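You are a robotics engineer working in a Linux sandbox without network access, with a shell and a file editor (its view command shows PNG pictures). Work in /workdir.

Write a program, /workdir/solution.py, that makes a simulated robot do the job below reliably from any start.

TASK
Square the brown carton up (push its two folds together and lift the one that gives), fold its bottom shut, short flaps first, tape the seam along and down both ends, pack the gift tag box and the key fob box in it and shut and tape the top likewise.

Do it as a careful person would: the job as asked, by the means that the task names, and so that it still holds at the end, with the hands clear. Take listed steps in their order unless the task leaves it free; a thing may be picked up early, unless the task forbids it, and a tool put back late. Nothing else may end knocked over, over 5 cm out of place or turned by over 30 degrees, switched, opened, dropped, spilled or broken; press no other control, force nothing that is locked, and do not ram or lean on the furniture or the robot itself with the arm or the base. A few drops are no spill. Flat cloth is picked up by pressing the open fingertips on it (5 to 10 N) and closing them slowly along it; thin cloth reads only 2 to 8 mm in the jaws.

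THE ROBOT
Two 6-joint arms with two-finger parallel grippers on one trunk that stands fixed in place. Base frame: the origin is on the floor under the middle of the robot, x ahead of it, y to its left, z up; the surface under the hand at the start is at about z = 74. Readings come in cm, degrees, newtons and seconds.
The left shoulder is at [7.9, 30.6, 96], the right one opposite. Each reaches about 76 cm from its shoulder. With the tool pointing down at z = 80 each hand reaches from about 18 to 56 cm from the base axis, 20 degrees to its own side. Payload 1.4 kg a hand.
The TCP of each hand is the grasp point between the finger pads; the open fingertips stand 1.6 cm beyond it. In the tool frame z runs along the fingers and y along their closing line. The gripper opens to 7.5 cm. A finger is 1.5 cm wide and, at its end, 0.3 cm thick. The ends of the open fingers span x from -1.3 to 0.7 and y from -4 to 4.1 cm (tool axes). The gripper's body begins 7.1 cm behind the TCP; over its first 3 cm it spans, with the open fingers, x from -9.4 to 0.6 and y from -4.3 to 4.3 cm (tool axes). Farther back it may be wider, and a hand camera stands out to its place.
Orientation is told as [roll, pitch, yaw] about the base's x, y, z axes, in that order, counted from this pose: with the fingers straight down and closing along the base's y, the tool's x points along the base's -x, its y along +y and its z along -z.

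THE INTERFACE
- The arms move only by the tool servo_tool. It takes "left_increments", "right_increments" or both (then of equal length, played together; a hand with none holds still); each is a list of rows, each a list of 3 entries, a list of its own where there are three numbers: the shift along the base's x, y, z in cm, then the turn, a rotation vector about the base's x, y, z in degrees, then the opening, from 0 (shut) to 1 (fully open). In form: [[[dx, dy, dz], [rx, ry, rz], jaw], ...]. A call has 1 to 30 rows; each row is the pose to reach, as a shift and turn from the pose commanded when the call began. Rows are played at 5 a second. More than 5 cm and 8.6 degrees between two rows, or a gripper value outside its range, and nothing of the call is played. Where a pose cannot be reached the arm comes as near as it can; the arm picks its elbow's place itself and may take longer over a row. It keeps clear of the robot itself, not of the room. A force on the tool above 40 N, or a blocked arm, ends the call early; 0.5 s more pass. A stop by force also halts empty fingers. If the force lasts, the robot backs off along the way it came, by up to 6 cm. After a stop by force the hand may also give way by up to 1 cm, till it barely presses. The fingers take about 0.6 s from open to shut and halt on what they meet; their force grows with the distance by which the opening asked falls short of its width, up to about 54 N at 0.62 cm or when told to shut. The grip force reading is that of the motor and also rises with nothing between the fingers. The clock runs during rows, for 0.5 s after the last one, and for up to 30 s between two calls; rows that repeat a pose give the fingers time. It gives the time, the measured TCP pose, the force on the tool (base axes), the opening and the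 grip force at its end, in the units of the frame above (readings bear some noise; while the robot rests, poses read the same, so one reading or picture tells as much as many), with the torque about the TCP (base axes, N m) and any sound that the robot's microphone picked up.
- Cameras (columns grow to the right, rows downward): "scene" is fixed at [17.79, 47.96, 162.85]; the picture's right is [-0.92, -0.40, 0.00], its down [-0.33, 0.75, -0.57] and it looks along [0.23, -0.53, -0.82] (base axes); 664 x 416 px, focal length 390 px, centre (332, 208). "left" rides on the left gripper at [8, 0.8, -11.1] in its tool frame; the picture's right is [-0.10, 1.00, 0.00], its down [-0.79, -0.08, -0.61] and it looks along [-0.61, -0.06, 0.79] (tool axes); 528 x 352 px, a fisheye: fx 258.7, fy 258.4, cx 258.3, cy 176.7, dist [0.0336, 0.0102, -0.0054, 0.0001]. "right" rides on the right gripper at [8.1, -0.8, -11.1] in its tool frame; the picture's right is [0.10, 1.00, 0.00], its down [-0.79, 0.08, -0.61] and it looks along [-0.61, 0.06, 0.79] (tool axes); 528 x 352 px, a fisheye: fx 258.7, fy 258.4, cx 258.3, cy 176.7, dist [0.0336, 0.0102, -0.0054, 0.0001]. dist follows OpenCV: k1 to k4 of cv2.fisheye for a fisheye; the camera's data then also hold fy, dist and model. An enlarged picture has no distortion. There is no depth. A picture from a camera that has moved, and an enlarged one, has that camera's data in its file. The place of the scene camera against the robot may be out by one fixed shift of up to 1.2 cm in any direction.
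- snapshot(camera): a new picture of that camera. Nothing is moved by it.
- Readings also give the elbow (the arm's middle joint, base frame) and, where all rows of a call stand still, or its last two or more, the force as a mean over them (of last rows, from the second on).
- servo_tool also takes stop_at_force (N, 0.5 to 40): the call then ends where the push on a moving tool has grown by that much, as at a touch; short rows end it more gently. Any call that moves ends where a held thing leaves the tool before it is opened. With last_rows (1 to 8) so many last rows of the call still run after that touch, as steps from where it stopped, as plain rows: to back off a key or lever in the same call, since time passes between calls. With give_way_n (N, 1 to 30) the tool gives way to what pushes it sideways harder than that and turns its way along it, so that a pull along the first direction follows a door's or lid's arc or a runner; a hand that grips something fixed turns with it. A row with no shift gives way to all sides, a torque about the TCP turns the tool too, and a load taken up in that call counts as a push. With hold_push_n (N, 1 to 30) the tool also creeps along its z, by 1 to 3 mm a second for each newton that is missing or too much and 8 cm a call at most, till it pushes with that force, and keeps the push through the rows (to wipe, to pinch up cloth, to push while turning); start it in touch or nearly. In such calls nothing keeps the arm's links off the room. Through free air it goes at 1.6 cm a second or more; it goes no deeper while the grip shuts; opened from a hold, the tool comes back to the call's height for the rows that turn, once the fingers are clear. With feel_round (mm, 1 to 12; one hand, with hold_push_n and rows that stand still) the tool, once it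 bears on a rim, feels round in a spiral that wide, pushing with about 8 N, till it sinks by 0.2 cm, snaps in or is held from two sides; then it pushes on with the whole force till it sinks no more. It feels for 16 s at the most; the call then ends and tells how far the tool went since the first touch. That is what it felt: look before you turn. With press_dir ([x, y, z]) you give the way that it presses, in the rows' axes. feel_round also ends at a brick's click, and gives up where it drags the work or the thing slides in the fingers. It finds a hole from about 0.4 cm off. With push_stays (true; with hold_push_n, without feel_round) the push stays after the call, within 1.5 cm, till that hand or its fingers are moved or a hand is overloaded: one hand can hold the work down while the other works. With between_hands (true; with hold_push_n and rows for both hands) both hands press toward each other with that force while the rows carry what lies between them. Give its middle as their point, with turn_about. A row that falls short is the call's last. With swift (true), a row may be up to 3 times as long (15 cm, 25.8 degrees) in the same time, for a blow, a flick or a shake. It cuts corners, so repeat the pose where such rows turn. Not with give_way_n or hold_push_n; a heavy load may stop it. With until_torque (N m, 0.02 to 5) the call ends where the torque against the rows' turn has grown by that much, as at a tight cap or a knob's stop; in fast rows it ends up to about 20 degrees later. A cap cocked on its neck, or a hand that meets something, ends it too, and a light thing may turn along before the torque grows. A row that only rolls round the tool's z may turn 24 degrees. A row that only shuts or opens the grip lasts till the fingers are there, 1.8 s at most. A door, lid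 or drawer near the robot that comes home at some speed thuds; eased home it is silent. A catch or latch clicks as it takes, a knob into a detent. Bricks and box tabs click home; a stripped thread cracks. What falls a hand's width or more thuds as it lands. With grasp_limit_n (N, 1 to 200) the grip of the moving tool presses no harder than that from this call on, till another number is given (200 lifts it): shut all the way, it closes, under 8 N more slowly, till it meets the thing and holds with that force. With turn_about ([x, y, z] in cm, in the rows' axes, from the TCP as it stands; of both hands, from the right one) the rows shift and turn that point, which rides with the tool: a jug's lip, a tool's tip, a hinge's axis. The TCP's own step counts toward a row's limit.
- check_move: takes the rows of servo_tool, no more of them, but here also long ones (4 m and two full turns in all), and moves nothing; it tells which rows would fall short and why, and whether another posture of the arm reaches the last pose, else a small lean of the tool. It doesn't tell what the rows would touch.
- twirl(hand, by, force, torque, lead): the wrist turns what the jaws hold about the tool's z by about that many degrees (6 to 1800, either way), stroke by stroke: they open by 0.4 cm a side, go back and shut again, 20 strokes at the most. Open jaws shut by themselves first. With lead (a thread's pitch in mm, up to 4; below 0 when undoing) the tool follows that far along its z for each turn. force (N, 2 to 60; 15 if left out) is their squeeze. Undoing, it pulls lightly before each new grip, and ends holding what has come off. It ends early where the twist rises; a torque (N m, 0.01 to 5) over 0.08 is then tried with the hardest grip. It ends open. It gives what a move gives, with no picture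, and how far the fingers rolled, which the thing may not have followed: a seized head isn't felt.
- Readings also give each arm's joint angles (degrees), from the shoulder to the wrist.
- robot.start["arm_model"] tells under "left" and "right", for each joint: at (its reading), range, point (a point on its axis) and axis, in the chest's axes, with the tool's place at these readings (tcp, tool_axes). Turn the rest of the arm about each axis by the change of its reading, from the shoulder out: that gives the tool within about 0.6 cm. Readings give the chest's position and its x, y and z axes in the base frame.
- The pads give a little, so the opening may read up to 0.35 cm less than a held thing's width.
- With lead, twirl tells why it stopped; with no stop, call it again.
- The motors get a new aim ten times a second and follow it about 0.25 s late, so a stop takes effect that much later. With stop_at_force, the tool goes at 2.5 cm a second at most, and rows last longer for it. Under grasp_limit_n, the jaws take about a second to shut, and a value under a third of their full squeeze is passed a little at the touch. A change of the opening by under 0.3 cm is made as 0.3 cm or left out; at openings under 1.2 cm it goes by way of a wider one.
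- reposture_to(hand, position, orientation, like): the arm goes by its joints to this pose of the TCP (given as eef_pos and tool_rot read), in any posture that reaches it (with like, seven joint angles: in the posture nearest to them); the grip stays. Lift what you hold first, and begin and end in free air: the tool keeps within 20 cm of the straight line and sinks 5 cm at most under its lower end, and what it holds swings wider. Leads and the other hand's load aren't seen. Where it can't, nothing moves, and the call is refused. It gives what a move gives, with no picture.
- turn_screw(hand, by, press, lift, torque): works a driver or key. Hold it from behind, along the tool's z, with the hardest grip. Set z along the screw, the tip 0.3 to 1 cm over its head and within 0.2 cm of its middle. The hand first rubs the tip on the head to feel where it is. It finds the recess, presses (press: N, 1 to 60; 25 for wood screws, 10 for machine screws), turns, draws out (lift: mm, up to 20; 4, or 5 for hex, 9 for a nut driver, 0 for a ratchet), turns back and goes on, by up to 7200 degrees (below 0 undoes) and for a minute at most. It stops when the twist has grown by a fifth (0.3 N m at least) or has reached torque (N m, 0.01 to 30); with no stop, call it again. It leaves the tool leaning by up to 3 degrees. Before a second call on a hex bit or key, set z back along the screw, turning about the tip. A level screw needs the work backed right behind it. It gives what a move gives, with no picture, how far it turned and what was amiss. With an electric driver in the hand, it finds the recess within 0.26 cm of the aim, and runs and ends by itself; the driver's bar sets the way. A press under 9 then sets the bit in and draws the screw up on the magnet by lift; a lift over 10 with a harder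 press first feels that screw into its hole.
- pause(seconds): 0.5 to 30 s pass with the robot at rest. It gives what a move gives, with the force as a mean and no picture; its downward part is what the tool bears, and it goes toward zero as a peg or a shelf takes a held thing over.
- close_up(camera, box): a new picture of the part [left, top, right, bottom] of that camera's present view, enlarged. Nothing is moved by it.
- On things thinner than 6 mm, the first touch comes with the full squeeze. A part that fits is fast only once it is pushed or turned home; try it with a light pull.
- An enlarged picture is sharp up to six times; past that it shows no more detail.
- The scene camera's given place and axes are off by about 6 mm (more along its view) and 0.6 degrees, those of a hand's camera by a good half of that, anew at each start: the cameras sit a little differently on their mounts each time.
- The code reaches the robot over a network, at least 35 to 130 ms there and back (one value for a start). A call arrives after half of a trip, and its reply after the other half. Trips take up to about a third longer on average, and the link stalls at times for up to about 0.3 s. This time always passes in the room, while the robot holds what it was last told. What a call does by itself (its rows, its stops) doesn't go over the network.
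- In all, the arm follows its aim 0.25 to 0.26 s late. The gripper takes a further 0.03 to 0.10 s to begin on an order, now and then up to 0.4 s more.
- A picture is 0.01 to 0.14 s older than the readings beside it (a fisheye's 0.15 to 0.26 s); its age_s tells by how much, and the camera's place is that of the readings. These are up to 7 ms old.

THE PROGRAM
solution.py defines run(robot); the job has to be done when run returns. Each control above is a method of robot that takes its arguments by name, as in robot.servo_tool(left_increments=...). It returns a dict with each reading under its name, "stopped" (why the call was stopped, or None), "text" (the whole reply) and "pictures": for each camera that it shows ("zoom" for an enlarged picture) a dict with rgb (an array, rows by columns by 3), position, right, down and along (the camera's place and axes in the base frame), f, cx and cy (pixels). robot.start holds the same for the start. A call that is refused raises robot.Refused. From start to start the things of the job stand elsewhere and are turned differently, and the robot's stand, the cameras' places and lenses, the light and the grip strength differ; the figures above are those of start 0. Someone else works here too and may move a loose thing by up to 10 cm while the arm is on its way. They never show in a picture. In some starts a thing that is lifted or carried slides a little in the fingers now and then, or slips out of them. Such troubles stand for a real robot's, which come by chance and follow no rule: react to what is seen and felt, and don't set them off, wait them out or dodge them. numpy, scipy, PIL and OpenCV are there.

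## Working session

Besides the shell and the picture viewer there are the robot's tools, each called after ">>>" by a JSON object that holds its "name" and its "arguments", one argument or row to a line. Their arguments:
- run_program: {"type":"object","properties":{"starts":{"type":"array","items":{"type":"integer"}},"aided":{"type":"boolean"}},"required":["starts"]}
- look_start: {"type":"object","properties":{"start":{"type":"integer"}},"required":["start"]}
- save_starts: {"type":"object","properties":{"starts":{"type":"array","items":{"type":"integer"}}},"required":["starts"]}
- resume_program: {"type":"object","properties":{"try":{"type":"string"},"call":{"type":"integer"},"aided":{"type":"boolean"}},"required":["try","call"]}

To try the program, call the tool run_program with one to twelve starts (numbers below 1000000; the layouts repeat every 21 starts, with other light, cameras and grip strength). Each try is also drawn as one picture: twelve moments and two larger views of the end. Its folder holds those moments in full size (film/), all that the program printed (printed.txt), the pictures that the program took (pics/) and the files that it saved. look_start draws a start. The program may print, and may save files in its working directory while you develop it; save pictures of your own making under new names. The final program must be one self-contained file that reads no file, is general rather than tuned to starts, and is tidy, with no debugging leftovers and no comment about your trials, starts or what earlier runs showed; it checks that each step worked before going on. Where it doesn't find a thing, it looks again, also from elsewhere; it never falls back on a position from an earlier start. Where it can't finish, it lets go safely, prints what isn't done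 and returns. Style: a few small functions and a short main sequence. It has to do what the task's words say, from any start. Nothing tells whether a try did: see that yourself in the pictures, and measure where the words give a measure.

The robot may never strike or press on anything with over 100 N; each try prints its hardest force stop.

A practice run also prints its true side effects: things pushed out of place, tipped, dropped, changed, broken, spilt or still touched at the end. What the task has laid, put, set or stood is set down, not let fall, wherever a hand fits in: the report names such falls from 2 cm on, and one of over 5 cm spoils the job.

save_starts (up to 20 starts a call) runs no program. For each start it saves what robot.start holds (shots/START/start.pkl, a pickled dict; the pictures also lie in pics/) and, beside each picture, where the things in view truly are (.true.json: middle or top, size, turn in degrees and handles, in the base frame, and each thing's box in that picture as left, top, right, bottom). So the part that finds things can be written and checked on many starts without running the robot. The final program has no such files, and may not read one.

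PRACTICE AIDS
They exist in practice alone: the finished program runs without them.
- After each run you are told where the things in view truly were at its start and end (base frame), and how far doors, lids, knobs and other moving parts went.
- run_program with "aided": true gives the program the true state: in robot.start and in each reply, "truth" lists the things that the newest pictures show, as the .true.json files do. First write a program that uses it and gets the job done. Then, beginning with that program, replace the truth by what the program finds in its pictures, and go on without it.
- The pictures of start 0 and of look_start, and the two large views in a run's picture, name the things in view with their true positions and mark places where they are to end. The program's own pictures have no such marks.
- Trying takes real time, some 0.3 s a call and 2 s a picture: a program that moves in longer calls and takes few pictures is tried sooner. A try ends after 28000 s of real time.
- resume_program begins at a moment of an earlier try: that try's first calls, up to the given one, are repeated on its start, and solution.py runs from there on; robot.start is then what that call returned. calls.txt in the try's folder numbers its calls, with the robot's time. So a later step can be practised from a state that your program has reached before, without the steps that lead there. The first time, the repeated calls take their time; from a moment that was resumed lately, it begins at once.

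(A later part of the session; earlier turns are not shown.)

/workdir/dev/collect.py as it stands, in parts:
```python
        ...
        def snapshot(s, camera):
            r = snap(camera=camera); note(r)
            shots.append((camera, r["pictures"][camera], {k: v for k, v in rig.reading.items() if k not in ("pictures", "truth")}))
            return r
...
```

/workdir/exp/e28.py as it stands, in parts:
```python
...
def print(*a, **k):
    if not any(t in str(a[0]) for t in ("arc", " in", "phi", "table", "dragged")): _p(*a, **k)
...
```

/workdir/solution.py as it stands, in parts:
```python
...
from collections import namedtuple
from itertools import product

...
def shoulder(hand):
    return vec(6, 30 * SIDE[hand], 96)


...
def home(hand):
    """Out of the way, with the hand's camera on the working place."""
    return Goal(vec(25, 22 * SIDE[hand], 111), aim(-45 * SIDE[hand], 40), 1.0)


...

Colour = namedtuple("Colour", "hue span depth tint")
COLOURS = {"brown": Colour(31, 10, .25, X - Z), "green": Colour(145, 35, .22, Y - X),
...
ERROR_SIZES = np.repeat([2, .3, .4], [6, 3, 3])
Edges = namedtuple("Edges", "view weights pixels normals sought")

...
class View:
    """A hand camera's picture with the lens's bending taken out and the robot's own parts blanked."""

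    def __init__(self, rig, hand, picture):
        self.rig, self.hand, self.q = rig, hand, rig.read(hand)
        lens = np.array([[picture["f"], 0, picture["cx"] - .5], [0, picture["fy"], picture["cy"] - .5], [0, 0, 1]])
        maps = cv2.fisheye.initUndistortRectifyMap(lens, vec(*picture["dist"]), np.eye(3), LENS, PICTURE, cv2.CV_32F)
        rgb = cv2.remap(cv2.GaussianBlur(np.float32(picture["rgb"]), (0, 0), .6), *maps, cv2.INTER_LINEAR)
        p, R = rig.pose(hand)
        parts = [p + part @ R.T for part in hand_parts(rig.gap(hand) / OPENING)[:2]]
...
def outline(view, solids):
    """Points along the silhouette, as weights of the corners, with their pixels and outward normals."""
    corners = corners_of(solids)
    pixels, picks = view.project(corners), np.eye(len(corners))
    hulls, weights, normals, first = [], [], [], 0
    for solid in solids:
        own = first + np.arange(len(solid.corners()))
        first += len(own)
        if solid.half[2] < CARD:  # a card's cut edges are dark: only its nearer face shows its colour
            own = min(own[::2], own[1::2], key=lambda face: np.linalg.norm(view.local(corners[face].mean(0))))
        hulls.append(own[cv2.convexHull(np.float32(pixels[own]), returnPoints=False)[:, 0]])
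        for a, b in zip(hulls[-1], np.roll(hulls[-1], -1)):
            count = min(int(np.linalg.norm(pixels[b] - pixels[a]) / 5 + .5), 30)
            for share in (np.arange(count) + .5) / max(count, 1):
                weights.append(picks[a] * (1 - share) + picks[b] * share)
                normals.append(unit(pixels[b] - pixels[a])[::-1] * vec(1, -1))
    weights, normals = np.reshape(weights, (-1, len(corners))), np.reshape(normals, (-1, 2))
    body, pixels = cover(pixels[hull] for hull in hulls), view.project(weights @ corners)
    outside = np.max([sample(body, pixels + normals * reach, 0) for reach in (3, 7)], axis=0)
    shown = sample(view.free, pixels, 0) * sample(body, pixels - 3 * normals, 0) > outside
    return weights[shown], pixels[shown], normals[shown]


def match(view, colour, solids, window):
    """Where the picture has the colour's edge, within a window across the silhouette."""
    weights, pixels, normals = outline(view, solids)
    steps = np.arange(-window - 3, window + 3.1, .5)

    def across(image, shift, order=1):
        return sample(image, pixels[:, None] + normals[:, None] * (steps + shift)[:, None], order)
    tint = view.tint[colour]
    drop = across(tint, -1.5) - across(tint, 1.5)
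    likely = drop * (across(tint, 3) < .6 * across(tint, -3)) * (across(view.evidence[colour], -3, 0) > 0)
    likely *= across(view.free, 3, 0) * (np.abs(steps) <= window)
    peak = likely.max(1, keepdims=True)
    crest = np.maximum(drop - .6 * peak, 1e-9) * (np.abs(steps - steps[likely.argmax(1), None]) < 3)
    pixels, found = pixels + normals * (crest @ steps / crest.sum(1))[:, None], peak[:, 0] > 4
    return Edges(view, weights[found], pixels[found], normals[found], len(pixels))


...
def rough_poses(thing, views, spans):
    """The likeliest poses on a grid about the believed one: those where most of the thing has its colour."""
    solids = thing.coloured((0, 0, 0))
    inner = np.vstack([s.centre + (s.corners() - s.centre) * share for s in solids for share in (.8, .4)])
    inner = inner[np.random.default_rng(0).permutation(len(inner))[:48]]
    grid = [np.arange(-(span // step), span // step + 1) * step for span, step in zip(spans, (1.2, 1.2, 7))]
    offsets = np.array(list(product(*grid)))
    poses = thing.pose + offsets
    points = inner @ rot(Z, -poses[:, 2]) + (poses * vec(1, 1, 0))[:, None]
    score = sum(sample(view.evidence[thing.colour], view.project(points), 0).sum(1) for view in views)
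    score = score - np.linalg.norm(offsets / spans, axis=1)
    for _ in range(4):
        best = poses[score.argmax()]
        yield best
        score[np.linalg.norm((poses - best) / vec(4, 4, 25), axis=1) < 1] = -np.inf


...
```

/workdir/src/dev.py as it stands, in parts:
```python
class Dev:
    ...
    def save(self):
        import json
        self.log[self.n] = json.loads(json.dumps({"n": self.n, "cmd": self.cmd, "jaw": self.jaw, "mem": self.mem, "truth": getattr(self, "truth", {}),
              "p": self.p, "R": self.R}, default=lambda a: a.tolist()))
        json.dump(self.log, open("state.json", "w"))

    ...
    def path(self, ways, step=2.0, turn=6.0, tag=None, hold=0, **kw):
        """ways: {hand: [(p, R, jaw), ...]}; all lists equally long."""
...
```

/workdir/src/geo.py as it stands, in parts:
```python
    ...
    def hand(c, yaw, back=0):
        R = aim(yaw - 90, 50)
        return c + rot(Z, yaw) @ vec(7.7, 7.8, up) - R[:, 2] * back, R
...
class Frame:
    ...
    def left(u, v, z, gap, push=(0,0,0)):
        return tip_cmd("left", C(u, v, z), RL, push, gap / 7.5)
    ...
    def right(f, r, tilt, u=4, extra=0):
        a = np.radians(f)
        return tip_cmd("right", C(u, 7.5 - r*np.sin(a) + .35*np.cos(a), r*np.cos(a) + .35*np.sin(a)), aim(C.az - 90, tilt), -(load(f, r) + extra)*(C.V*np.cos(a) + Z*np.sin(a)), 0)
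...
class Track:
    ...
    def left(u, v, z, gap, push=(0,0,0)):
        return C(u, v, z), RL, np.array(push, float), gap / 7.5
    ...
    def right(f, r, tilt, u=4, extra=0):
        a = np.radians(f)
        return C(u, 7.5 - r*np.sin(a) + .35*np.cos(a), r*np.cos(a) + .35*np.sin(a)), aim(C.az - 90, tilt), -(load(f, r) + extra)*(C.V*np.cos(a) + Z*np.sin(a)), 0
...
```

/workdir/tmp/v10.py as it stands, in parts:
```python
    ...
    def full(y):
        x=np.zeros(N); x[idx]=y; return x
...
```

View /workdir/tmp/m.png

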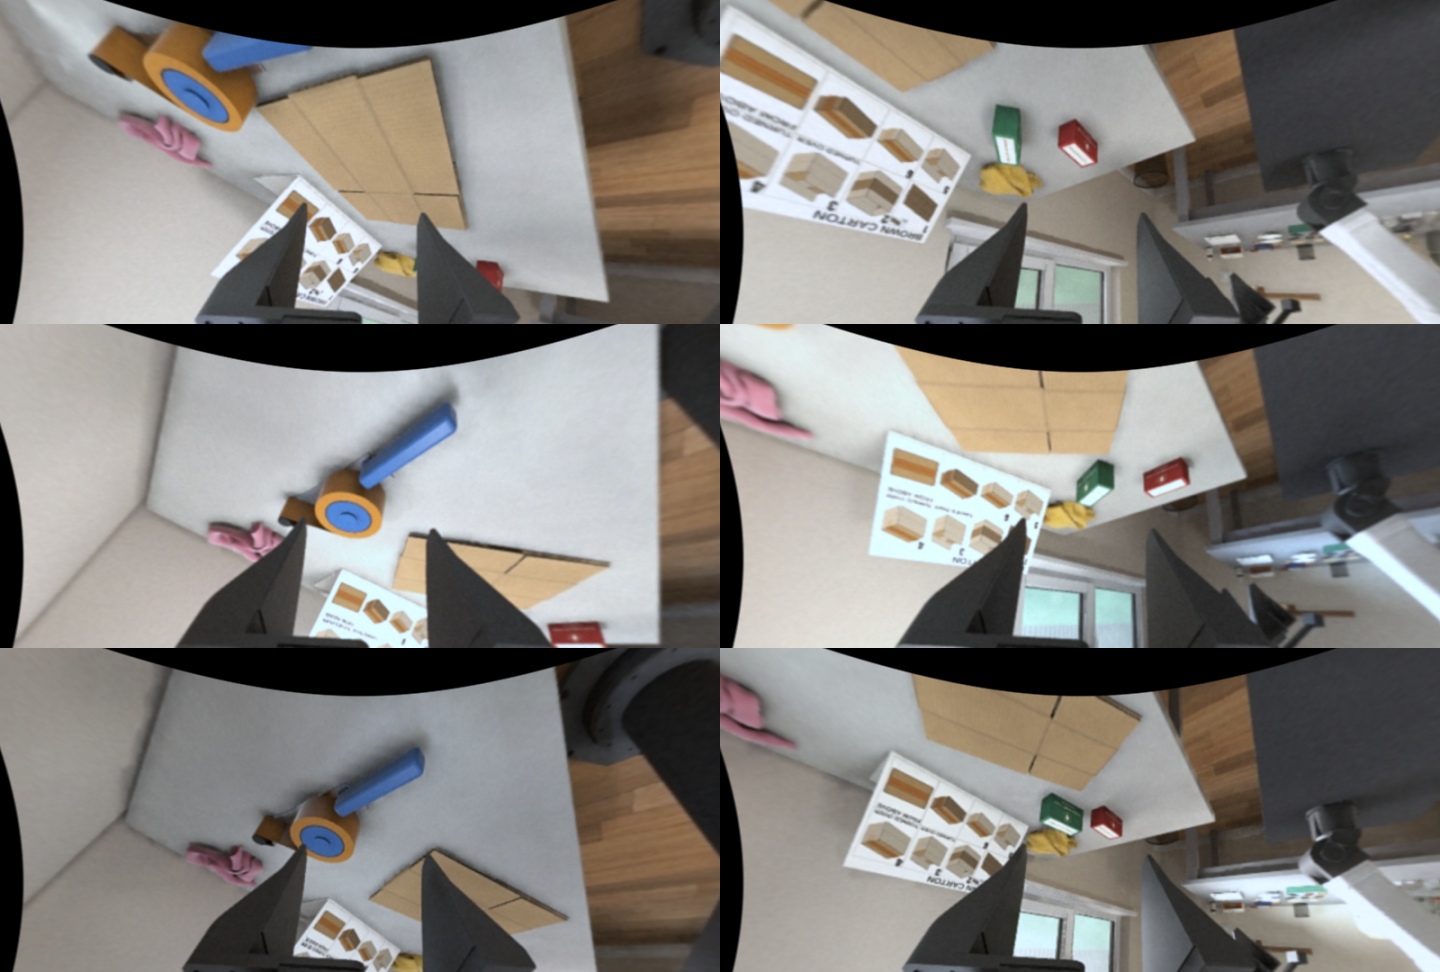

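```bash
cd /workdir && cp -r prog tmp/prog_old && cat > prog/a_model.py <<'EOF'
"""Squares up a flat carton, shuts and tapes its bottom, packs two boxes in it, shuts and tapes its top.

Lengths are in cm, angles in degrees and forces in N, in the robot's base frame. Things are found by
fitting their outlines to the pictures of the two hand cameras. The joints are soft, so a push is
made by commanding the joint deflection that goes with it, and it is felt the same way.
"""
from collections import namedtuple
from itertools import product

import cv2
import numpy as np
from scipy.ndimage import binary_fill_holes, map_coordinates
from scipy.optimize import least_squares
from scipy.spatial.distance import cdist
from scipy.spatial.transform import Rotation

X, Y, Z = np.eye(3)
NONE = np.zeros(3)
DOWN = np.diag([-1.0, 1.0, -1.0])
TABLE = 74.0


class Failed(Exception):
    """A step didn't work out."""


def check(condition, trouble):
    if not condition:
        raise Failed(trouble)


# ---------------------------------------------------------------- geometry

def vec(*values):
    return np.array(values, float)


def length(v):
    return np.linalg.norm(v, axis=-1)


def unit(v):
    return v / max(length(v), 1e-9)


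def sin(degrees):
    return np.sin(np.radians(degrees))


def cos(degrees):
    return np.cos(np.radians(degrees))


def bearing(v):
    return np.degrees(np.arctan2(v[1], v[0]))


def wrap(angle, near=0.0, period=360):
    return near + (angle - near + period / 2) % period - period / 2


def rot(axis, degrees):
    """Rotation about a unit axis; an array of angles gives a stack of matrices."""
    a = np.asarray(degrees, float)[..., None, None]
    K = np.array([[0, -axis[2], axis[1]], [axis[2], 0, -axis[0]], [-axis[1], axis[0], 0]])
    return np.eye(3) + sin(a) * K + (1 - cos(a)) * (K @ K)


def to_rotvec(R):
    return Rotation.from_matrix(R).as_rotvec(degrees=True)


def from_rotvec(v):
    return Rotation.from_rotvec(v, degrees=True).as_matrix()


def aim(azimuth, tilt, roll=0.0):
    """Tool axes: tilted from straight down toward an azimuth, then rolled about the fingers."""
    return rot(Z, azimuth) @ rot(Y, -tilt) @ DOWN @ rot(Z, roll)


class Frame:
    """A level frame at a pose (x, y, azimuth) and a height over the table; U is at the azimuth, V left of it."""

    def __init__(self, pose, height=0.0):
        self.origin, self.azimuth, self.axes = vec(*pose[:2], TABLE + height), pose[2], rot(Z, pose[2])
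        self.U, self.V = self.axes.T[:2]

    def __call__(self, u, v, z):
        return self.origin + self.axes @ vec(u, v, z)

    def of(self, point):
        return (point - self.origin) @ self.axes


def between(start, end):
    """Poses along the straight way from one to the other."""
    return np.linspace(start, end, int(length((vec(*end) - start) / vec(3, 3, 10))) + 2)


def near(pose, goal, distance, angle):
    return length(pose[:2] - goal[:2]) < distance and abs(wrap(pose[2] - goal[2], period=180)) < angle


class Solid(namedtuple("Solid", "centre axes half round", defaults=[False])):
    """A cuboid, or a disc about its third axis."""
    CUBE = np.array(list(product((-1, 1), repeat=3)))
    DISC = np.array([(cos(a), sin(a), z) for a in range(0, 360, 20) for z in (-1, 1)])

    def moved(self, R, shift):
        return self._replace(centre=R @ self.centre + shift, axes=R @ self.axes)

    def corners(self):
        return self.centre + ((self.DISC if self.round else self.CUBE) * self.half) @ self.axes.T

    def surface(self):
        grid = np.array(list(product(*(np.linspace(-1, 1, int(half / 2) + 2) for half in self.half))))
        return self.corners() if self.round else self.centre + (grid * self.half) @ self.axes.T

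    def distance(self, points):
        local = np.abs((points - self.centre) @ self.axes)
        if self.round:
            local[..., :2] = np.hypot(local[..., :1], local[..., 1:2]) * vec(1, 0)
        out = local - self.half
        return length(np.maximum(out, 0)) + np.minimum(out.max(-1), 0)


def block(low, high):
    return Solid((vec(*low) + high) / 2, np.eye(3), (vec(*high) - low) / 2)


# ---------------------------------------------------------------- the arms' build

LIMITS = np.array([[-148, 148], [-88, 118], [16, 175], [-88, 88], [-88, 88], [-118, 118]])
STIFFNESS = np.radians(vec(80, 80, 80, 10, 10, 10)) * 100  # N cm per degree
FRICTION = vec(50, 60, 50, 8, 8, 6)  # N cm
UPPER_ARM, FOREARM, WRIST, HAND = vec(0, 0, 26.4), vec(24.5, 0, 6), vec(7.4, 0, 0), vec(4.4, 0, 16.63)
TIP = vec(-0.3, 0, 1.6)
OPENING = 7.5


def forward(base, q):
    """Tool position and axes, and the points and axes of the six joints, for one or many postures."""
    q = np.moveaxis(q, -1, 0)
    swivel = rot(Z, q[0])
    upper, fore, wrist = (swivel @ rot(Y, a) for a in (q[1], q[1] + q[2] - 90, q[1] + q[2] + q[3] - 90))
    R = wrist @ rot(Z, -q[4]) @ rot(X, q[5]) @ rot(Y, 90)
    chain = base + np.cumsum([swivel @ NONE, swivel @ X * 2, upper @ UPPER_ARM, fore @ FOREARM, wrist @ WRIST,
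                              R @ NONE], axis=0)
    axes = [swivel @ Z, upper @ Y, upper @ Y, upper @ Y, -wrist @ Z, R @ Z]
    return chain[5] + R @ HAND, R, chain, np.array(axes)


def inverse(base, p, R):
    """Joint angles for a tool pose; beyond the arm's length the elbow comes out stretched, past its limit."""
    wrist = p - R @ HAND - base
    swivel = bearing(wrist)
    R, wrist = rot(Z, -swivel) @ R, rot(Z, -swivel) @ wrist
    sideways = -np.degrees(np.arcsin(np.clip(R[1, 2], -1, 1)))
    pitch = np.degrees(np.arctan2(-R[2, 2], R[0, 2]))
    roll = bearing(((rot(Y, pitch) @ rot(Z, -sideways)).T @ R[:, 1])[1:])
    x, _, z = wrist - rot(Y, pitch) @ WRIST - 2 * X
    a, b, d = length(UPPER_ARM), length(FOREARM), np.hypot(x, z)
    at_shoulder, at_elbow = np.degrees(np.arccos(np.clip([(a * a + d * d - b * b) / (2 * a * d),
                                                          (a * a + b * b - d * d) / (2 * a * b)], -1, 1)))
    lift, elbow = bearing((z, x)) - at_shoulder, 180 - at_elbow + bearing(FOREARM[::2])
    return vec(swivel, lift, elbow, wrap(pitch - lift - elbow + 90), sideways, roll)


def margin(q):
    return np.minimum(q - LIMITS[:, 0], LIMITS[:, 1] - q).min()


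def levers(base, q, point):
    """Joint torques per newton at a point that moves with the hand."""
    _, _, chain, axes = forward(base, q)
    return np.cross(axes, point - chain)


def hand_parts(jaw):
    """Surface points of the two fingers, the body, the motor and the camera, in the tool frame."""
    profile = [(1.6, -0.7, .25), (0.4, -1.7, .4), (-0.8, -2.8, .6), (-2, -3.8, 1), (-3.4, -5, 1.6),
               (-4.7, -7, 2.2), (-5.6, -9.5, 2.6)]
    finger = np.array([(x, jaw * OPENING / 2 + y, z) for z, back, thick in profile
                       for x in np.linspace(back, .65, int(1.8 - back / 2.5) + 1) for y in (0, thick)])
    body = [(x, y, z) for x in np.linspace(-9.5, .6, 5) for y in (-4.3, 0, 4.3) for z in (-7, -9.4)]
    motor = [(-4.4 + 3.5 * cos(a), 3.5 * sin(a), z) for a in range(0, 360, 60) for z in (-12, -16, -20)]
    camera = list(product((6.9, 10.1), (-1.9, 1.9), (-10.9, -14.1))) + [(x, 0, -12) for x in (1, 3, 5)]
    return [finger, finger * vec(1, -1, 1), np.array(body), np.array(motor), np.array(camera)]


# ---------------------------------------------------------------- the things

CARD = 0.35
HALF_LENGTH, HALF_WIDTH, HALF_HEIGHT, FLAP = 11.0, 7.5, 5.05, 7.6
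UPRIGHT, LYING, ON_END = np.eye(3), np.column_stack([X, Z, -Y]), rot(Y, 90)
ROLLER = vec(23.55, -3.35, 2.9)  # from the table under the middle of the tape gun's handle
ROOM = [block((-50, -200, 0), (200, 200, TABLE)), block((-15, -43, 0), (15, 43, 89)),
        block((-9, -3.5, 0), (-2, 3.5, 170)), block((69, -90, 0), (200, 60, 78)),
        block((74, -60, 0), (200, 20, 104))]


def carton_solids(stance, shear, long_a=0, long_b=0, short=0, below=0):
    """Walls and flaps, resting on the table; flap angles count inward from in line with the wall."""
    slant = vec(cos(shear), sin(shear), 0)
    walls = [(-slant * HALF_WIDTH, X, HALF_LENGTH, HALF_HEIGHT, long_a),
             (slant * HALF_WIDTH, -X, HALF_LENGTH, HALF_HEIGHT, long_b),
             (X * HALF_LENGTH, slant, HALF_WIDTH, HALF_HEIGHT - CARD, short),
             (-X * HALF_LENGTH, -slant, HALF_WIDTH, HALF_HEIGHT - CARD, short)]
    solids = []
    for middle, along, width, height, above in walls:
        inward = vec(-along[1], along[0], 0)
        middle = middle - inward * CARD / 2
        solids.append(Solid(middle, np.column_stack([along, Z, inward]), vec(width, height, CARD / 2)))
        for up, fold in ((Z, above), (-Z, below)):
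            out, face = up * cos(fold) + inward * sin(fold), inward * cos(fold) - up * sin(fold)
            solids.append(Solid(middle + up * height + out * FLAP / 2, np.column_stack([along, out, face]),
                                vec(width - .3, FLAP / 2, CARD / 2)))
    solids = [s.moved(stance, 0) for s in solids]
    lowest = min(s.centre[2] - np.abs(s.axes[2]) @ s.half for s in solids)
    return [s.moved(np.eye(3), -Z * lowest) for s in solids]


def flat_solids():
    """What shows of the flat carton: its upper layer, and the tips of the long flaps under it."""
    solids = carton_solids(LYING, 2)
    return solids[3:6] + solids[9:] + [s._replace(half=s.half - 2 * X) for s in solids[1:3]]


Form = namedtuple("Form", "name solids")
FLAT = Form("flat", flat_solids())


def carton_form(name, *angles, **flaps):
    return Form(name, carton_solids(*angles, **flaps))


class Thing:
    """Something on the table: its colour, its shape and where it is believed to be."""
    coloured = slice(None)

    def __init__(self, name, colour, form, pose):
        self.name, self.colour, self.form, self.pose = name, colour, form, vec(*pose)

    def solids(self, pose=None, form=None):
        frame = Frame(self.pose if pose is None else pose)
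        return [solid.moved(frame.axes, frame.origin) for solid in (form or self.form).solids]

    def middle(self):
        return np.mean([solid.centre for solid in self.solids()[self.coloured]], axis=0)


class Box(Thing):
    """A small box, with its length at its azimuth. Grasps are tool poses in its own frame."""
    weight, squeeze, period = 2.4, 28, 180

    def __init__(self, name, colour, size, pose):
        self.size, self.width, self.balance = vec(*size), size[1], Z * size[2] / 2
        super().__init__(name, colour, Form("box", [Solid(self.balance, np.eye(3), self.size / 2)]), pose)
        self.grasps = [(self.balance + Z * 1.5 - rot(Z, way) @ X * sin(tilt) * 2, aim(way, tilt))
                       for tilt in (30, 15, 45, 0, 60, -15, -30, -45) for way in (0, 180)]


class Gun(Thing):
    """The tape gun as it lies, with its handle at its azimuth: handle, hub, roll, roller and side plate."""
    weight, squeeze, period, width, balance, coloured = 4.3, 200, 360, 2.2, vec(11, 1.2, 2.9), slice(2)
    grasps = [(vec(3, 0, 2.4), aim(0, tilt)) for tilt in (30, 20, 40, 10, 50)]

    def __init__(self, name, colour, pose):
        solids = [block((-6, -1, 1.2), (7, 1, 4.6)), Solid(vec(13.05, 2.5, 5.2), np.eye(3), vec(3.1, 3.1, .3), True),
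                  Solid(vec(13.05, 2.5, 2.9), np.eye(3), vec(5.45, 5.45, 2.4), True),
                  Solid(ROLLER, np.eye(3), vec(1.2, 1.2, 2.9), True), block((7, -4, 0), (23.5, 1, .5))]
        super().__init__(name, colour, Form("gun", solids), pose)
EOF
cat > prog/b_rig.py <<'EOF'


# ---------------------------------------------------------------- moving

# A true tool pose; loads are the (point, force) pairs that act on the hand there.
Goal = namedtuple("Goal", "p R jaw loads", defaults=[None, ()])


def fingertip(tip, R, jaw=0.0, push=NONE):
    return Goal(tip - R @ TIP, R, jaw, [(tip, -push)])


class Arm:
    """One arm: its calibration, what it was last told and what it holds."""

    def __init__(self, rig, name, side):
        self.rig, self.name, self.side = rig, name, side
        self.shoulder = vec(6, 30 * side, 96)
        self.home = Goal(vec(25, 22 * side, 111), aim(-45 * side, 40), 1.0)
        self.errors = np.zeros(15)  # joint zeros, tool shift, camera shift, camera turn
        self.order, self.give = self.read(), np.zeros(6)  # the commanded angles, and how far loads bend them
        self.jaw, self.held, self.grasp = 1.0, None, None
        middle = vec(35, 25 * side, 90)
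        self.drift = np.radians(levers(self.shoulder, inverse(self.shoulder, middle, DOWN), middle))
        camera, (p, R, _, _) = rig.reading["pictures"][name], forward(self.shoulder, self.order)
        self.mount = R.T @ (camera["position"] - p), R.T @ camera_axes(camera)

    @property
    def other(self):
        return self.rig.arms[self.side > 0]

    def base(self, errors=None):
        """The true shoulder: whatever the joint zeros, the readings are nearly right in the middle of the range."""
        errors = self.errors if errors is None else errors
        return self.shoulder + errors[6:9] - errors[:6] @ self.drift

    def read(self):
        R = Rotation.from_euler("xyz", self.rig.reading[self.name + "_tool_rot"], degrees=True).as_matrix() @ DOWN
        return inverse(self.shoulder, vec(*self.rig.reading[self.name + "_eef_pos"]), R)

    def joints(self):
        return self.read() + self.errors[:6]

    def pose(self):
        return forward(self.base(), self.joints())[:2]

    def tip(self):
        p, R = self.pose()
        return p + R @ TIP

    def gap(self):
        return self.rig.reading[self.name + "_finger_gap"]

    def push(self, point, loads=()):
        """The force that the hand puts out at a point, beyond bearing the known loads."""
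        base, q = self.base(), self.joints()
        torque = (self.order - self.read()) * STIFFNESS + sum(levers(base, q, at) @ force for at, force in loads)
        return np.linalg.lstsq(levers(base, q, point) / FRICTION[:, None], torque / FRICTION, rcond=None)[0]

    def solve(self, goal):
        """The command for a goal, and how far the goal's loads bend the joints."""
        q = inverse(self.base(), goal.p, goal.R)
        give = sum((levers(self.base(), q, at) @ force for at, force in goal.loads), np.zeros(6)) / STIFFNESS
        return q - give - self.errors[:6], give

    def slack(self, goals):
        return min(margin(self.solve(goal)[0]) for goal in goals)

    def move(self, *goals, **pace):
        self.rig.move({self: goals}, **pace)

    def grip(self, jaw, force=200):
        self.rig.play({self: [(self.order, jaw)]}, 1, 1, rest=4, grasp_limit_n=force)

    def spheres(self, postures, jaw):
        """Centres and radii of spheres over the hand, what it holds and the links, for many postures."""
        p, R, chain, _ = forward(self.base(), postures)
        load = [(solid.surface() - self.grasp[0]) @ self.grasp[1] for solid in self.held.form.solids] if self.held else []
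        points = np.vstack(hand_parts(jaw) + load)
        links = [chain[i] + (chain[i + 1] - chain[i]) * t for i, n in ((1, 3), (2, 6), (3, 2))
                 for t in np.linspace(0, 1, n + 1)[1:]]
        centres = np.concatenate([p[:, None] + points @ R.transpose(0, 2, 1), np.stack(links, 1)], 1)
        return centres, np.r_[np.zeros(len(points)), np.full(len(links), 3.5)]

    def clearance(self, postures, jaw, skip=None):
        """For each posture, the least distance to the room, the things, the other arm and the shoulder."""
        centres, radii = self.spheres(postures, jaw)
        things = [thing for thing in self.rig.things if thing not in (skip, self.held, self.other.held)]
        gaps = np.min([s.distance(centres) for s in ROOM + [s for thing in things for s in thing.solids()]], axis=0)
        points, sizes = self.other.spheres(self.other.joints()[None], self.other.jaw)
        apart = (cdist(centres.reshape(-1, 3), points[0]) - sizes).min(1).reshape(gaps.shape) - 2.5
        own = np.where(radii, np.inf, length(centres - self.shoulder) - 5.5)
        return (np.min([gaps, apart, own], axis=0) - radii).min(1)

    def room(self, goals, jaw, skip=None):
        return self.clearance(np.array([inverse(self.base(), goal.p, goal.R) for goal in goals]), jaw, skip)

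    def route(self, corners, jaw):
        """Postures along a route in joint space, and by how much it keeps clear of everything."""
        legs = [np.linspace(a, b, int(np.abs(b - a).max() / 3) + 2)[1:] for a, b in zip(corners, corners[1:])]
        postures = np.vstack([corners[0], *legs])
        gaps = self.clearance(postures, jaw)
        gone = np.r_[0, np.cumsum(length(np.diff(forward(NONE, postures)[0], axis=0)))]
        need = np.minimum(2.5, np.minimum(gaps[0] + gone / 6, gaps[-1] + (gone[-1] - gone) / 6) - .4)
        return postures, (gaps - need).min()

    def detours(self, start, end):
        """Routes to try: straight, over the top, by way of home, then through random postures."""
        def raised(q, height):
            p, R, _, _ = forward(NONE, q)
            return np.clip(inverse(NONE, p + Z * height, R), LIMITS[:, 0] + 8, LIMITS[:, 1] - 8)
        yield [start, end]
        for height in (5, 10, 16):
            yield [start, raised((start + end) / 2, height), end]
            yield [start, raised(start, height), raised(end, height), end]
        yield [start, raised(start, 5), inverse(self.shoulder, *self.home[:2]), raised(end, 5), end]
        chance = np.random.default_rng(0)
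        for spread in np.linspace(6, 30, 150):
            yield [start, *(raised(q + chance.normal(0, spread, 6), 6) for q in (start, end)), end]

    def travel(self, goal):
        """Goes to a goal through free air, round whatever is in the way."""
        (order, give), zeros = self.solve(goal), self.errors[:6]
        check(margin(order) >= 0, f"the {self.name} arm can't reach {goal.p.round()}")
        jaw, best = self.jaw if goal.jaw is None else goal.jaw, (None, -np.inf)
        for corners in self.detours(self.order + self.give + zeros, order + give + zeros):
            best = max(best, self.route(corners, max(jaw, self.jaw)), key=lambda route: route[1])
            if best[1] >= 0:
                break
        check(best[1] > -1, f"the {self.name} arm has no free way to {goal.p.round()}")
        postures = best[0] - np.linspace(self.give, give, len(best[0])) - zeros
        self.give = give
        self.rig.play({self: [(q, jaw) for q in spaced(postures)]}, step=4.8, turn=8.4)

    def look(self):
        self.rig.call("pause", seconds=.5)
        return View(self, self.rig.robot.snapshot(camera=self.name)["pictures"][self.name])


class Rig:
    """The two arms and what is known of the things around them."""

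    def __init__(self, robot):
        self.robot, self.reading, self.things, self.heard = robot, robot.start, [], []
        self.arms = self.left, self.right = Arm(self, "left", 1), Arm(self, "right", -1)

    def call(self, control, arms=(), **options):
        self.reading = getattr(self.robot, control)(**options)
        lines = self.reading["text"].splitlines()
        self.heard += [sound for line in lines if line.startswith("heard:") for sound in line[6:].strip().split(", ")]
        trouble = self.reading["stopped"] or next((line for line in lines if "out of reach" in line), None)
        for arm in arms if trouble else ():
            arm.order, arm.give = arm.read(), np.zeros(6)
        check(not trouble, trouble)

    def play(self, orders, step, turn, rest=0, **options):
        """Leads the arms together through lists of (joint command, jaw), on straight lines."""
        rows = {arm: [] for arm in orders}
        start = last = {arm: forward(arm.shoulder, arm.order)[:2] for arm in orders}
        for stage in zip(*orders.values()):
            ends = {arm: forward(arm.shoulder, q)[:2] for arm, (q, _) in zip(orders, stage)}
            legs = {arm: (p - last[arm][0], to_rotvec(R @ last[arm][1].T)) for arm, (p, R) in ends.items()}
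            count = int(max(max(length(d) / step, length(w) / turn) for d, w in legs.values())) + 1
            for arm, (_, jaw) in zip(orders, stage):
                arm.jaw = arm.jaw if jaw is None else jaw
                (p, R), (d, w) = last[arm], legs[arm]
                rows[arm] += [(p + d * t, from_rotvec(w * t) @ R, float(arm.jaw)) for t in np.arange(1, count + 1) / count]
            last = ends
        rows = {arm: way + way[-1:] * rest for arm, way in rows.items()}
        while any(rows.values()):
            count = min(min(30, within_half_turn(start[arm][1], way)) for arm, way in rows.items())
            for arm, way in rows.items():
                (p0, R0), rows[arm], start[arm] = start[arm], way[count:], way[count - 1][:2]
                options[arm.name + "_increments"] = [[(p - p0).tolist(), to_rotvec(R @ R0.T).tolist(), jaw]
                                                     for p, R, jaw in way[:count]]
                arm.order = inverse(arm.shoulder, *start[arm])
            self.call("servo_tool", orders, **options)

    def move(self, ways, step=1.0, turn=6.0, rest=0):
        """Moves one arm, or both together, through lists of goals."""
        for arm, goals in ways.items():
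            check(arm.slack(goals) >= 0, f"the {arm.name} arm can't reach all of the way to {goals[-1].p.round()}")
        for arm, goals in ways.items():
            arm.give = arm.solve(goals[-1])[1]
        self.play({arm: [(arm.solve(goal)[0], goal.jaw) for goal in goals] for arm, goals in ways.items()},
                  step, turn, rest)

    def both(self, goal, *stages, **pace):
        """Moves both arms through goal(arm, *stage) for each stage."""
        self.move({arm: [goal(arm, *stage) for stage in stages] for arm in self.arms}, **pace)


def within_half_turn(R0, rows):
    return next((i for i, row in enumerate(rows) if np.trace(row[1] @ R0.T) < -.9), len(rows))


def spaced(postures):
    """The same route with one posture for each row that the servo plays."""
    p, R, _, _ = forward(NONE, postures)
    turns = length(to_rotvec(R[1:] @ R[:-1].transpose(0, 2, 1)))
    rows = np.r_[0, np.cumsum(np.maximum(length(np.diff(p, axis=0)) / 3.5, turns / 7.5) + 1e-6)]
    marks = np.linspace(0, rows[-1], int(rows[-1]) + 2)[1:]
    return np.column_stack([np.interp(marks, rows, q) for q in postures.T])
EOF
cat > prog/c_see.py <<'EOF'


# ---------------------------------------------------------------- seeing

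LENS, PICTURE = np.array([[260, 0, 400], [0, 260, 260], [0, 0, 1.0]]), (800, 360)
CAMERA, SIGHT = vec(8, 0, -11.1), vec(-sin(16), 0, cos(16))  # in the tool frame; the sight line clears the fingers

Colour = namedtuple("Colour", "hue span depth tint")
COLOURS = {"brown": Colour(31, 10, .25, X - Z), "green": Colour(145, 35, .22, Y - X),
           "red": Colour(1, 14, .45, X - Y), "blue": Colour(215, 12, .38, Z - X)}
ERROR_SIZES = np.repeat([.7, 2.5, .3, .25, .4], 3)
Edges = namedtuple("Edges", "view weights pixels normals sought")
Fit = namedtuple("Fit", "count share pose form")


def camera_axes(picture):
    return from_rotvec(to_rotvec(np.column_stack([picture[axis] for axis in ("right", "down", "along")])))


def sample(image, pixels, order=1):
    return map_coordinates(image, [pixels[..., 1], pixels[..., 0]], order=order)


def cover(outlines):
    mask = np.zeros(PICTURE[::-1], np.uint8)
    for pixels in outlines:
        cv2.fillConvexPoly(mask, cv2.convexHull(np.int32(pixels * 8)), 1, shift=3)
    return mask


def white_balanced(rgb, free):
    plain, cast = np.log(rgb[(free > 0) & (rgb.max(2) < 250) & (rgb.min(2) > 50)][::9]), np.zeros(3)
    for spread in (.5, .25, .15):
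        grey = plain[np.ptp(plain - cast, axis=1) < spread]
        cast = grey.mean(0) if len(grey) > 200 else cast
    return np.float32(rgb * np.exp(cast.mean() - cast))


class View:
    """A hand camera's picture with the lens's bending taken out and the robot's own parts blanked."""

    def __init__(self, arm, picture):
        self.arm, self.q = arm, arm.read()
        lens = np.array([[picture["f"], 0, picture["cx"] - .5], [0, picture["fy"], picture["cy"] - .5], [0, 0, 1]])
        maps = cv2.fisheye.initUndistortRectifyMap(lens, vec(*picture["dist"]), np.eye(3), LENS, PICTURE, cv2.CV_32F)
        rgb = cv2.remap(cv2.GaussianBlur(np.float32(picture["rgb"]), (0, 0), .6), *maps, cv2.INTER_LINEAR)
        (p, R), (centres, radii) = arm.pose(), arm.other.spheres(arm.other.joints()[None], arm.other.jaw)
        parts = [p + part @ R.T for part in hand_parts(arm.gap() / OPENING)[:2]]
        parts += [centre + Solid.CUBE * (radius + 1.5) for centre, radius in zip(centres[0], radii)]
        blank = cover(self.project(part) for part in parts if self.local(part)[:, 2].min() > 1) | (rgb.max(2) < 4)
        self.free = 1 - cv2.dilate(blank, np.ones((11, 11)))
        self.rgb = white_balanced(rgb, self.free)
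        hue, depth, _ = cv2.split(cv2.cvtColor(self.rgb, cv2.COLOR_RGB2HSV))
        self.tint, self.evidence = {}, {}  # evidence: 1 for the colour or a label within it, -1 for not, 0 if blank
        for name, colour in COLOURS.items():
            mask = (np.abs(wrap(hue - colour.hue)) < colour.span) & (depth > colour.depth)
            self.evidence[name] = np.int8(2 * (mask if name == "brown" else binary_fill_holes(mask)) - 1) * (self.free > 0)
            self.tint[name] = self.rgb @ np.float32(colour.tint)

    def local(self, points, errors=None):
        errors = self.arm.errors if errors is None else errors
        (p, R, _, _), (place, axes) = forward(self.arm.base(errors), self.q + errors[:6]), self.arm.mount
        return (points - p - R @ (place + errors[9:12])) @ (R @ from_rotvec(errors[12:]) @ axes)

    def project(self, points, errors=None):
        seen = self.local(points, errors) @ LENS.T
        return seen[..., :2] / np.maximum(seen[..., 2:], 1)


def shown(thing, pose=None, form=None):
    return thing.solids(pose, form)[thing.coloured]


def corners_of(solids):
    return np.vstack([solid.corners() for solid in solids])


def outline(view, solids):
    """Points along the silhouette, as weights of the corners, with their pixels and outward normals."""
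    corners = corners_of(solids)
    pixels, picks, local = view.project(corners), np.eye(len(corners)), view.local(corners)
    hulls, weights, normals, first = [], [], [], 0
    for solid in solids:
        own = first + np.arange(len(solid.corners()))
        first += len(own)
        if solid.half[2] < CARD:  # a card's cut edges are dark: only its nearer face shows its colour
            own = min(own[::2], own[1::2], key=lambda face: length(local[face].mean(0)))
        hulls.append(own[cv2.convexHull(np.float32(pixels[own]), returnPoints=False)[:, 0]])
        for a, b in zip(hulls[-1], np.roll(hulls[-1], -1)):
            count = min(int(length(pixels[b] - pixels[a]) / 5 + .5), 30)
            shares = (np.arange(count)[:, None] + .5) / max(count, 1)
            weights.append(picks[a] * (1 - shares) + picks[b] * shares)
            normals.append(np.tile(unit(pixels[b] - pixels[a])[::-1] * vec(1, -1), (count, 1)))
    weights, normals = np.vstack(weights), np.vstack(normals)
    body, pixels = cover(pixels[hull] for hull in hulls), view.project(weights @ corners)
    outside = np.max([sample(body, pixels + normals * reach, 0) for reach in (3, 7)], axis=0)
    seen = sample(view.free, pixels, 0) * sample(body, pixels - 3 * normals, 0) > outside
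    return weights[seen], pixels[seen], normals[seen]


def match(view, colour, solids, window):
    """Where the picture has the colour's edge, within a window across the silhouette."""
    weights, pixels, normals = outline(view, solids)
    steps = np.arange(-window - 3, window + 3.1, .5)

    def across(image, shift, order=1):
        return sample(image, pixels[:, None] + normals[:, None] * (steps + shift)[:, None], order)
    tint = view.tint[colour]
    drop = across(tint, -1.5) - across(tint, 1.5)
    likely = drop * (across(tint, 3) < .6 * across(tint, -3)) * (across(view.evidence[colour], -3, 0) > 0)
    likely *= across(view.free, 3, 0) * (np.abs(steps) <= window)
    peak = likely.max(1, keepdims=True)
    crest = np.maximum(drop - .6 * peak, 1e-9) * (np.abs(steps - steps[likely.argmax(1), None]) < 3)
    pixels, found = pixels + normals * (crest @ steps / crest.sum(1))[:, None], peak[:, 0] > 4
    return Edges(view, weights[found], pixels[found], normals[found], len(pixels))


def misfit(edges, corners, errors=None):
    return ((edges.view.project(edges.weights @ corners, errors) - edges.pixels) * edges.normals).sum(1)


def overlap(thing, views, pose=None, form=None):
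    """How many pixels within the thing's silhouette have its colour, less those that haven't."""
    solids = shown(thing, pose, form)
    return sum((view.evidence[thing.colour] * cover(view.project(s.corners()) for s in solids)).sum() for view in views)


def rough_poses(thing, form, views, spans):
    """The likeliest poses on a grid about the believed one: those where most of the thing has its colour."""
    solids = shown(thing, NONE, form)
    inner = np.vstack([s.centre + (s.corners() - s.centre) * share for s in solids for share in (.8, .4)])
    inner = inner[np.random.default_rng(0).permutation(len(inner))[:64]]
    grid = [np.arange(-(span // step), span // step + 1) * step for span, step in zip(spans, (1.2, 1.2, 7))]
    offsets = np.array(list(product(*grid)))
    poses = thing.pose + offsets
    points = inner @ rot(Z, -poses[:, 2]) + (poses * vec(1, 1, 0))[:, None]
    score = sum(sample(view.evidence[thing.colour], view.project(points), 0).sum(1) for view in views)
    score = score - length(offsets / spans)
    for _ in range(4):
        best = poses[score.argmax()]
        yield best
        score[length((poses - best) / vec(4, 4, 25)) < 1] = -np.inf


def refine(thing, form, views, start):
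    """Fits the pose to the edges in the pictures."""
    def residuals(pose):
        corners = corners_of(shown(thing, pose, form))
        return np.concatenate([misfit(e, corners) for e in edges] + [(pose - start) / sizes])
    pose, sizes = start, vec(3, 3, 10)
    for window in (16, 8, 4, 3):
        edges = [match(view, thing.colour, shown(thing, pose, form), window) for view in views]
        pose = least_squares(residuals, pose, loss="cauchy", f_scale=window / 4, x_scale=sizes, max_nfev=6).x
    count = (np.abs(residuals(pose)[:-3]) < 2).sum()
    return Fit(count, count / max(sum(e.sought for e in edges), 1), pose, form)


def best_fit(thing, form, views, spans):
    fits = []
    for pose in rough_poses(thing, form, views, spans):
        fits.append(refine(thing, form, views, pose))
        if fits[-1].share > .7:
            break
    return max(fits, key=lambda fit: fit.count * fit.share)


def recognise(thing, views, forms=(), spans=(11, 11, 35)):
    """Updates the thing's pose, and which of the forms it has, and tells whether the pictures show it."""
    fits = [best_fit(thing, form, views, spans) for form in forms or [thing.form]]
    fit = max(fits, key=lambda fit: overlap(thing, views, fit.pose, fit.form))
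    found = fit.count >= 15 and fit.share >= .5
    if found:
        thing.pose, thing.form = fit.pose, fit.form
    return found


def viewpoints(arm, thing):
    """Free postures from which the hand's camera has the thing above the fingers."""
    target, goals = thing.middle(), []
    distances = (38, 46) if target[2] > TABLE + 6 else (27, 35, 45)
    for azimuth, steep, distance, roll in product(range(-120, 121, 15), (10, 25, 40, 55), distances, (-30, 0, 30)):
        R = aim(azimuth, steep - 16, roll)
        goals.append(Goal(target - R @ (SIGHT * distance + CAMERA), R, 1.0))
    options = [(inverse(arm.base(), goal.p, goal.R), goal) for goal in goals]
    options = [(q, goal) for q, goal in options if margin(q) > 8]
    free = arm.clearance(np.array([q for q, _ in options]), 1.0) > 4.5 if options else []
    return [option for option, ok in zip(options, free) if ok]


def survey(arm, thing):
    """Pictures of the thing: from the nearest place, then from postures that differ as much as they can."""
    taken = []
    while options := viewpoints(arm, thing):
        q, goal = (max(options, key=lambda option: length(option[0] - taken).min()) if taken else
                   min(options, key=lambda option: length(option[0] - arm.joints())))
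        taken.append(q)
        arm.travel(goal)
        yield arm.look()


def find(thing, arms, forms=(), spans=(11, 11, 35)):
    """Looks for the thing about its believed place, then more widely and from elsewhere."""
    surveys, views = [survey(arm, thing) for arm in arms], []
    for wider in (1, 1.4, 1.8):
        views = views[-len(arms):] + [view for pictures in surveys for view in islice(pictures, 1)]
        if views and recognise(thing, views, forms, vec(*spans) * wider):
            return views
    raise Failed(f"the {thing.name} isn't to be seen")


def calibrate(rig, carton, count):
    """Fits the errors of both arms and their cameras, and the flat carton's pose, to many pictures of it."""
    def residuals(x):
        corners, errors = corners_of(shown(carton, x[:3])), dict(zip(rig.arms, x[3:].reshape(2, -1)))
        return np.concatenate([misfit(e, corners, errors[e.view.arm]) * .4 for e in edges] + [x[3:] / sizes[3:]])
    views, sizes = [], np.r_[1, 1, 2, ERROR_SIZES, ERROR_SIZES]
    for arm in rig.arms:
        arm.other.travel(arm.other.home)
        views += islice(survey(arm, carton), count)
    poses = [next(rough_poses(carton, FLAT, [view], (11, 11, 21))) for view in views]
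    for window in (20, 16, 8, 4, 3):
        edges = [match(view, carton.colour, shown(carton, pose), window) for view, pose in zip(views, poses)]
        x = least_squares(residuals, np.r_[carton.pose, rig.left.errors, rig.right.errors], loss="soft_l1",
                          f_scale=window / 10, x_scale=sizes, max_nfev=8).x
        carton.pose, (rig.left.errors, rig.right.errors) = x[:3], x[3:].reshape(2, -1)
        poses = [carton.pose] * len(views)
    return (np.abs(residuals(x)[:-30]) < .6).sum() / max(sum(e.sought for e in edges), 1)
EOF
sed -i 's/^from itertools import product/from itertools import islice, product/' prog/a_model.py
cat > dev/lib.py <<'EOF'
import sys,runpy,os,time,pickle,glob,json; sys.path.insert(0,'/workdir/dev'); from mock import *
os.chdir('/workdir/tmp')
for _f in sorted(glob.glob('/workdir/prog/*.py')): exec(compile(open(_f).read(),_f,'exec'))
from PIL import Image
np.set_printoptions(precision=2,suppress=True,linewidth=170)
class Still:
    def __init__(s,start): s.start=start
def views_of(start,shots):
    rig=Rig(Still(start)); V=[]
    for h,pic,r in shots:
        rig.reading=r
        if 'errors' in r: rig.left.errors,rig.right.errors=r['errors']
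        V.append(View(getattr(rig,h),pic))
    return rig,V
def run_views(run):
    st,shots,T=pickle.load(open(f'/workdir/runs/{run}/data.pkl','rb'))[:3]
    return (*views_of(st,shots),T)
def sheet(ims,cols=4,scale=.5,out='/workdir/tmp/m.png'):
    ims=[cv2.resize(np.uint8(np.clip(i,0,255)),None,fx=scale,fy=scale,interpolation=cv2.INTER_AREA if scale<1 else cv2.INTER_CUBIC) for i in ims]
    ims+=[ims[0]*0]*(-len(ims)%cols)
    Image.fromarray(np.vstack([np.hstack(ims[i:i+cols]) for i in range(0,len(ims),cols)])).save(out)
def draw(v,things,w=4):
    im=np.ascontiguousarray(cv2.resize(np.uint8(np.clip(v.rgb,0,255)),None,fx=2,fy=2,interpolation=cv2.INTER_CUBIC))
    for t in things:
        S=shown(t)
        for p in outline(v,S)[1]: cv2.circle(im,tuple(np.int32((p*2+.5)*8)),14,(255,0,255),-1,shift=3)
        for p in match(v,t.colour,S,w).pixels: cv2.circle(im,tuple(np.int32((p*2+.5)*8)),12,(0,255,255),-1,shift=3)
    return im
def flat(pose): return Thing('carton','brown',FLAT,pose)
def true_flat(T):
    c=T['brown carton']; return vec(*(vec(*c['centre'])+rot(Z,c['yaw'])@X*7.5)[:2],c['yaw'])
def true_box(T,n): return vec(*T[n]['centre'][:2],T[n]['yaw']+90)
def true_gun(T): g=T['blue tape gun']; return vec(*g['handles'][0][:2],g['yaw'])
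EOF
cat > tmp/v3.py <<'EOF'
exec(open('/workdir/dev/lib.py').read())
ims=[]
for run in ('085_start8','085_start10','085_start20'):
    rig,V,T=run_views(run)
    c=flat((48,-22,-85)); t0=time.time()
    c.pose=next(rough_poses(c,FLAT,V[:4],(12,24,42))); print(run,c.pose-true_flat(T),time.time()-t0)
    Arm.travel=lambda *a:None
    survey=lambda arm,thing:iter([v for v in V[4:] if v.arm is arm])
    print(calibrate(rig,c,5),c.pose-true_flat(T),time.time()-t0); print(rig.left.errors,rig.right.errors,sep='\n')
    for n,col,size in (('gift tag box','green',(12.5,5.2,7.5)),('key fob box','red',(11,5,6))):
        b=Box(n,col,size,(50,10,0)); t0=time.time()
        print(recognise(b,V[2:4],(),(20,25,90)),wrap(b.pose-true_box(T,n),0,180),time.time()-t0)
        print(recognise(b,V[9:11]),wrap(b.pose-true_box(T,n),0,180),time.time()-t0)
    if 'blue tape gun' in T:
        g=Gun('gun','blue',(43,-52,0)); print(recognise(g,V[-1:],(),(14,16,35)),g.pose-true_gun(T),refine(g,g.form,V[-1:],g.pose)[:2]); ims+=[draw(V[-1],[g])[:,300:1100]]
sheet(ims,2,.9)
EOF
python3 tmp/v3.py
```

```text
085_start8 [ 1.49 -2.63  1.  ] 0.26004576683044434
0.8884493670886076 [ 0.27 -0.08 -0.3 ] 2.4127612113952637
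[-0.23  0.81 -0.12 -0.02 -1.27  1.07 -0.03  0.23  0.27 -0.58  0.14  0.43 -0.35  0.43 -0.01]
[ 0.04  0.38  1.96  0.77 -1.49 -0.19  0.03 -0.23  0.64  0.46 -0.09 -0.2   0.32  0.49  0.01]
True [ 0.57 -0.25 -5.04] 0.3432950973510742
True [ 0.79 -0.16  0.02] 0.5823383331298828
True [ 0.67 -0.54  0.35] 0.31752848625183105
True [0.57 0.05 0.04] 0.5689220428466797
True [ 0.14  0.07 -0.46] (np.int64(39), np.float64(0.5909090909090909))
085_start10 [0.9 0.1 2. ] 0.22264885902404785
0.8105413105413105 [ 0.46 -0.39 -2.17] 2.423286199569702
[ 0.19  1.8   0.52  2.7  -1.11  3.71 -0.01  0.08 -0.02  0.82  0.06  0.58 -0.55 -0.94  0.  ]
[-1.85  0.36  1.78  0.01 -0.01  3.    0.01 -0.08  0.29 -0.09 -0.22  0.59  0.24 -0.91  0.06]
True [ 2.   -1.23 -2.07] 0.31615710258483887
False [ 2.   -1.23 -2.07] 0.5315170288085938
True [ 2.94  0.82 -2.38] 0.27809715270996094
False [ 2.94  0.82 -2.38] 0.497816801071167
False [-0.5 -2.7 -2. ] (np.int64(40), np.float64(0.47619047619047616))
085_start20 [ 1.03 -0.4  15.  ] 0.19998526573181152
0.9031781226903178 [ 0.34  0.23 -1.43] 2.422231435775757
[-0.03 -1.04  1.28 -3.88 -0.28 -1.77 -0.05 -0.33 -1.51 -0.33  0.49 -1.39  0.83  0.03 -0.09]
[-0.96 -0.06  0.07  2.55  0.06 -2.19  0.05  0.33  0.21 -0.2  -0.39  0.16  0.13 -0.24  0.04]
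True [ 0.06 -0.25  2.24] 0.30849409103393555
True [0.17 0.09 0.62] 0.3744971752166748
False [ -5.4 -14.8  89. ] 0.3016059398651123
False [ -5.4 -14.8  89. ] 0.4928598403930664
False [-3.4 -1.9  0. ] (np.int64(36), np.float64(0.4675324675324675))
```

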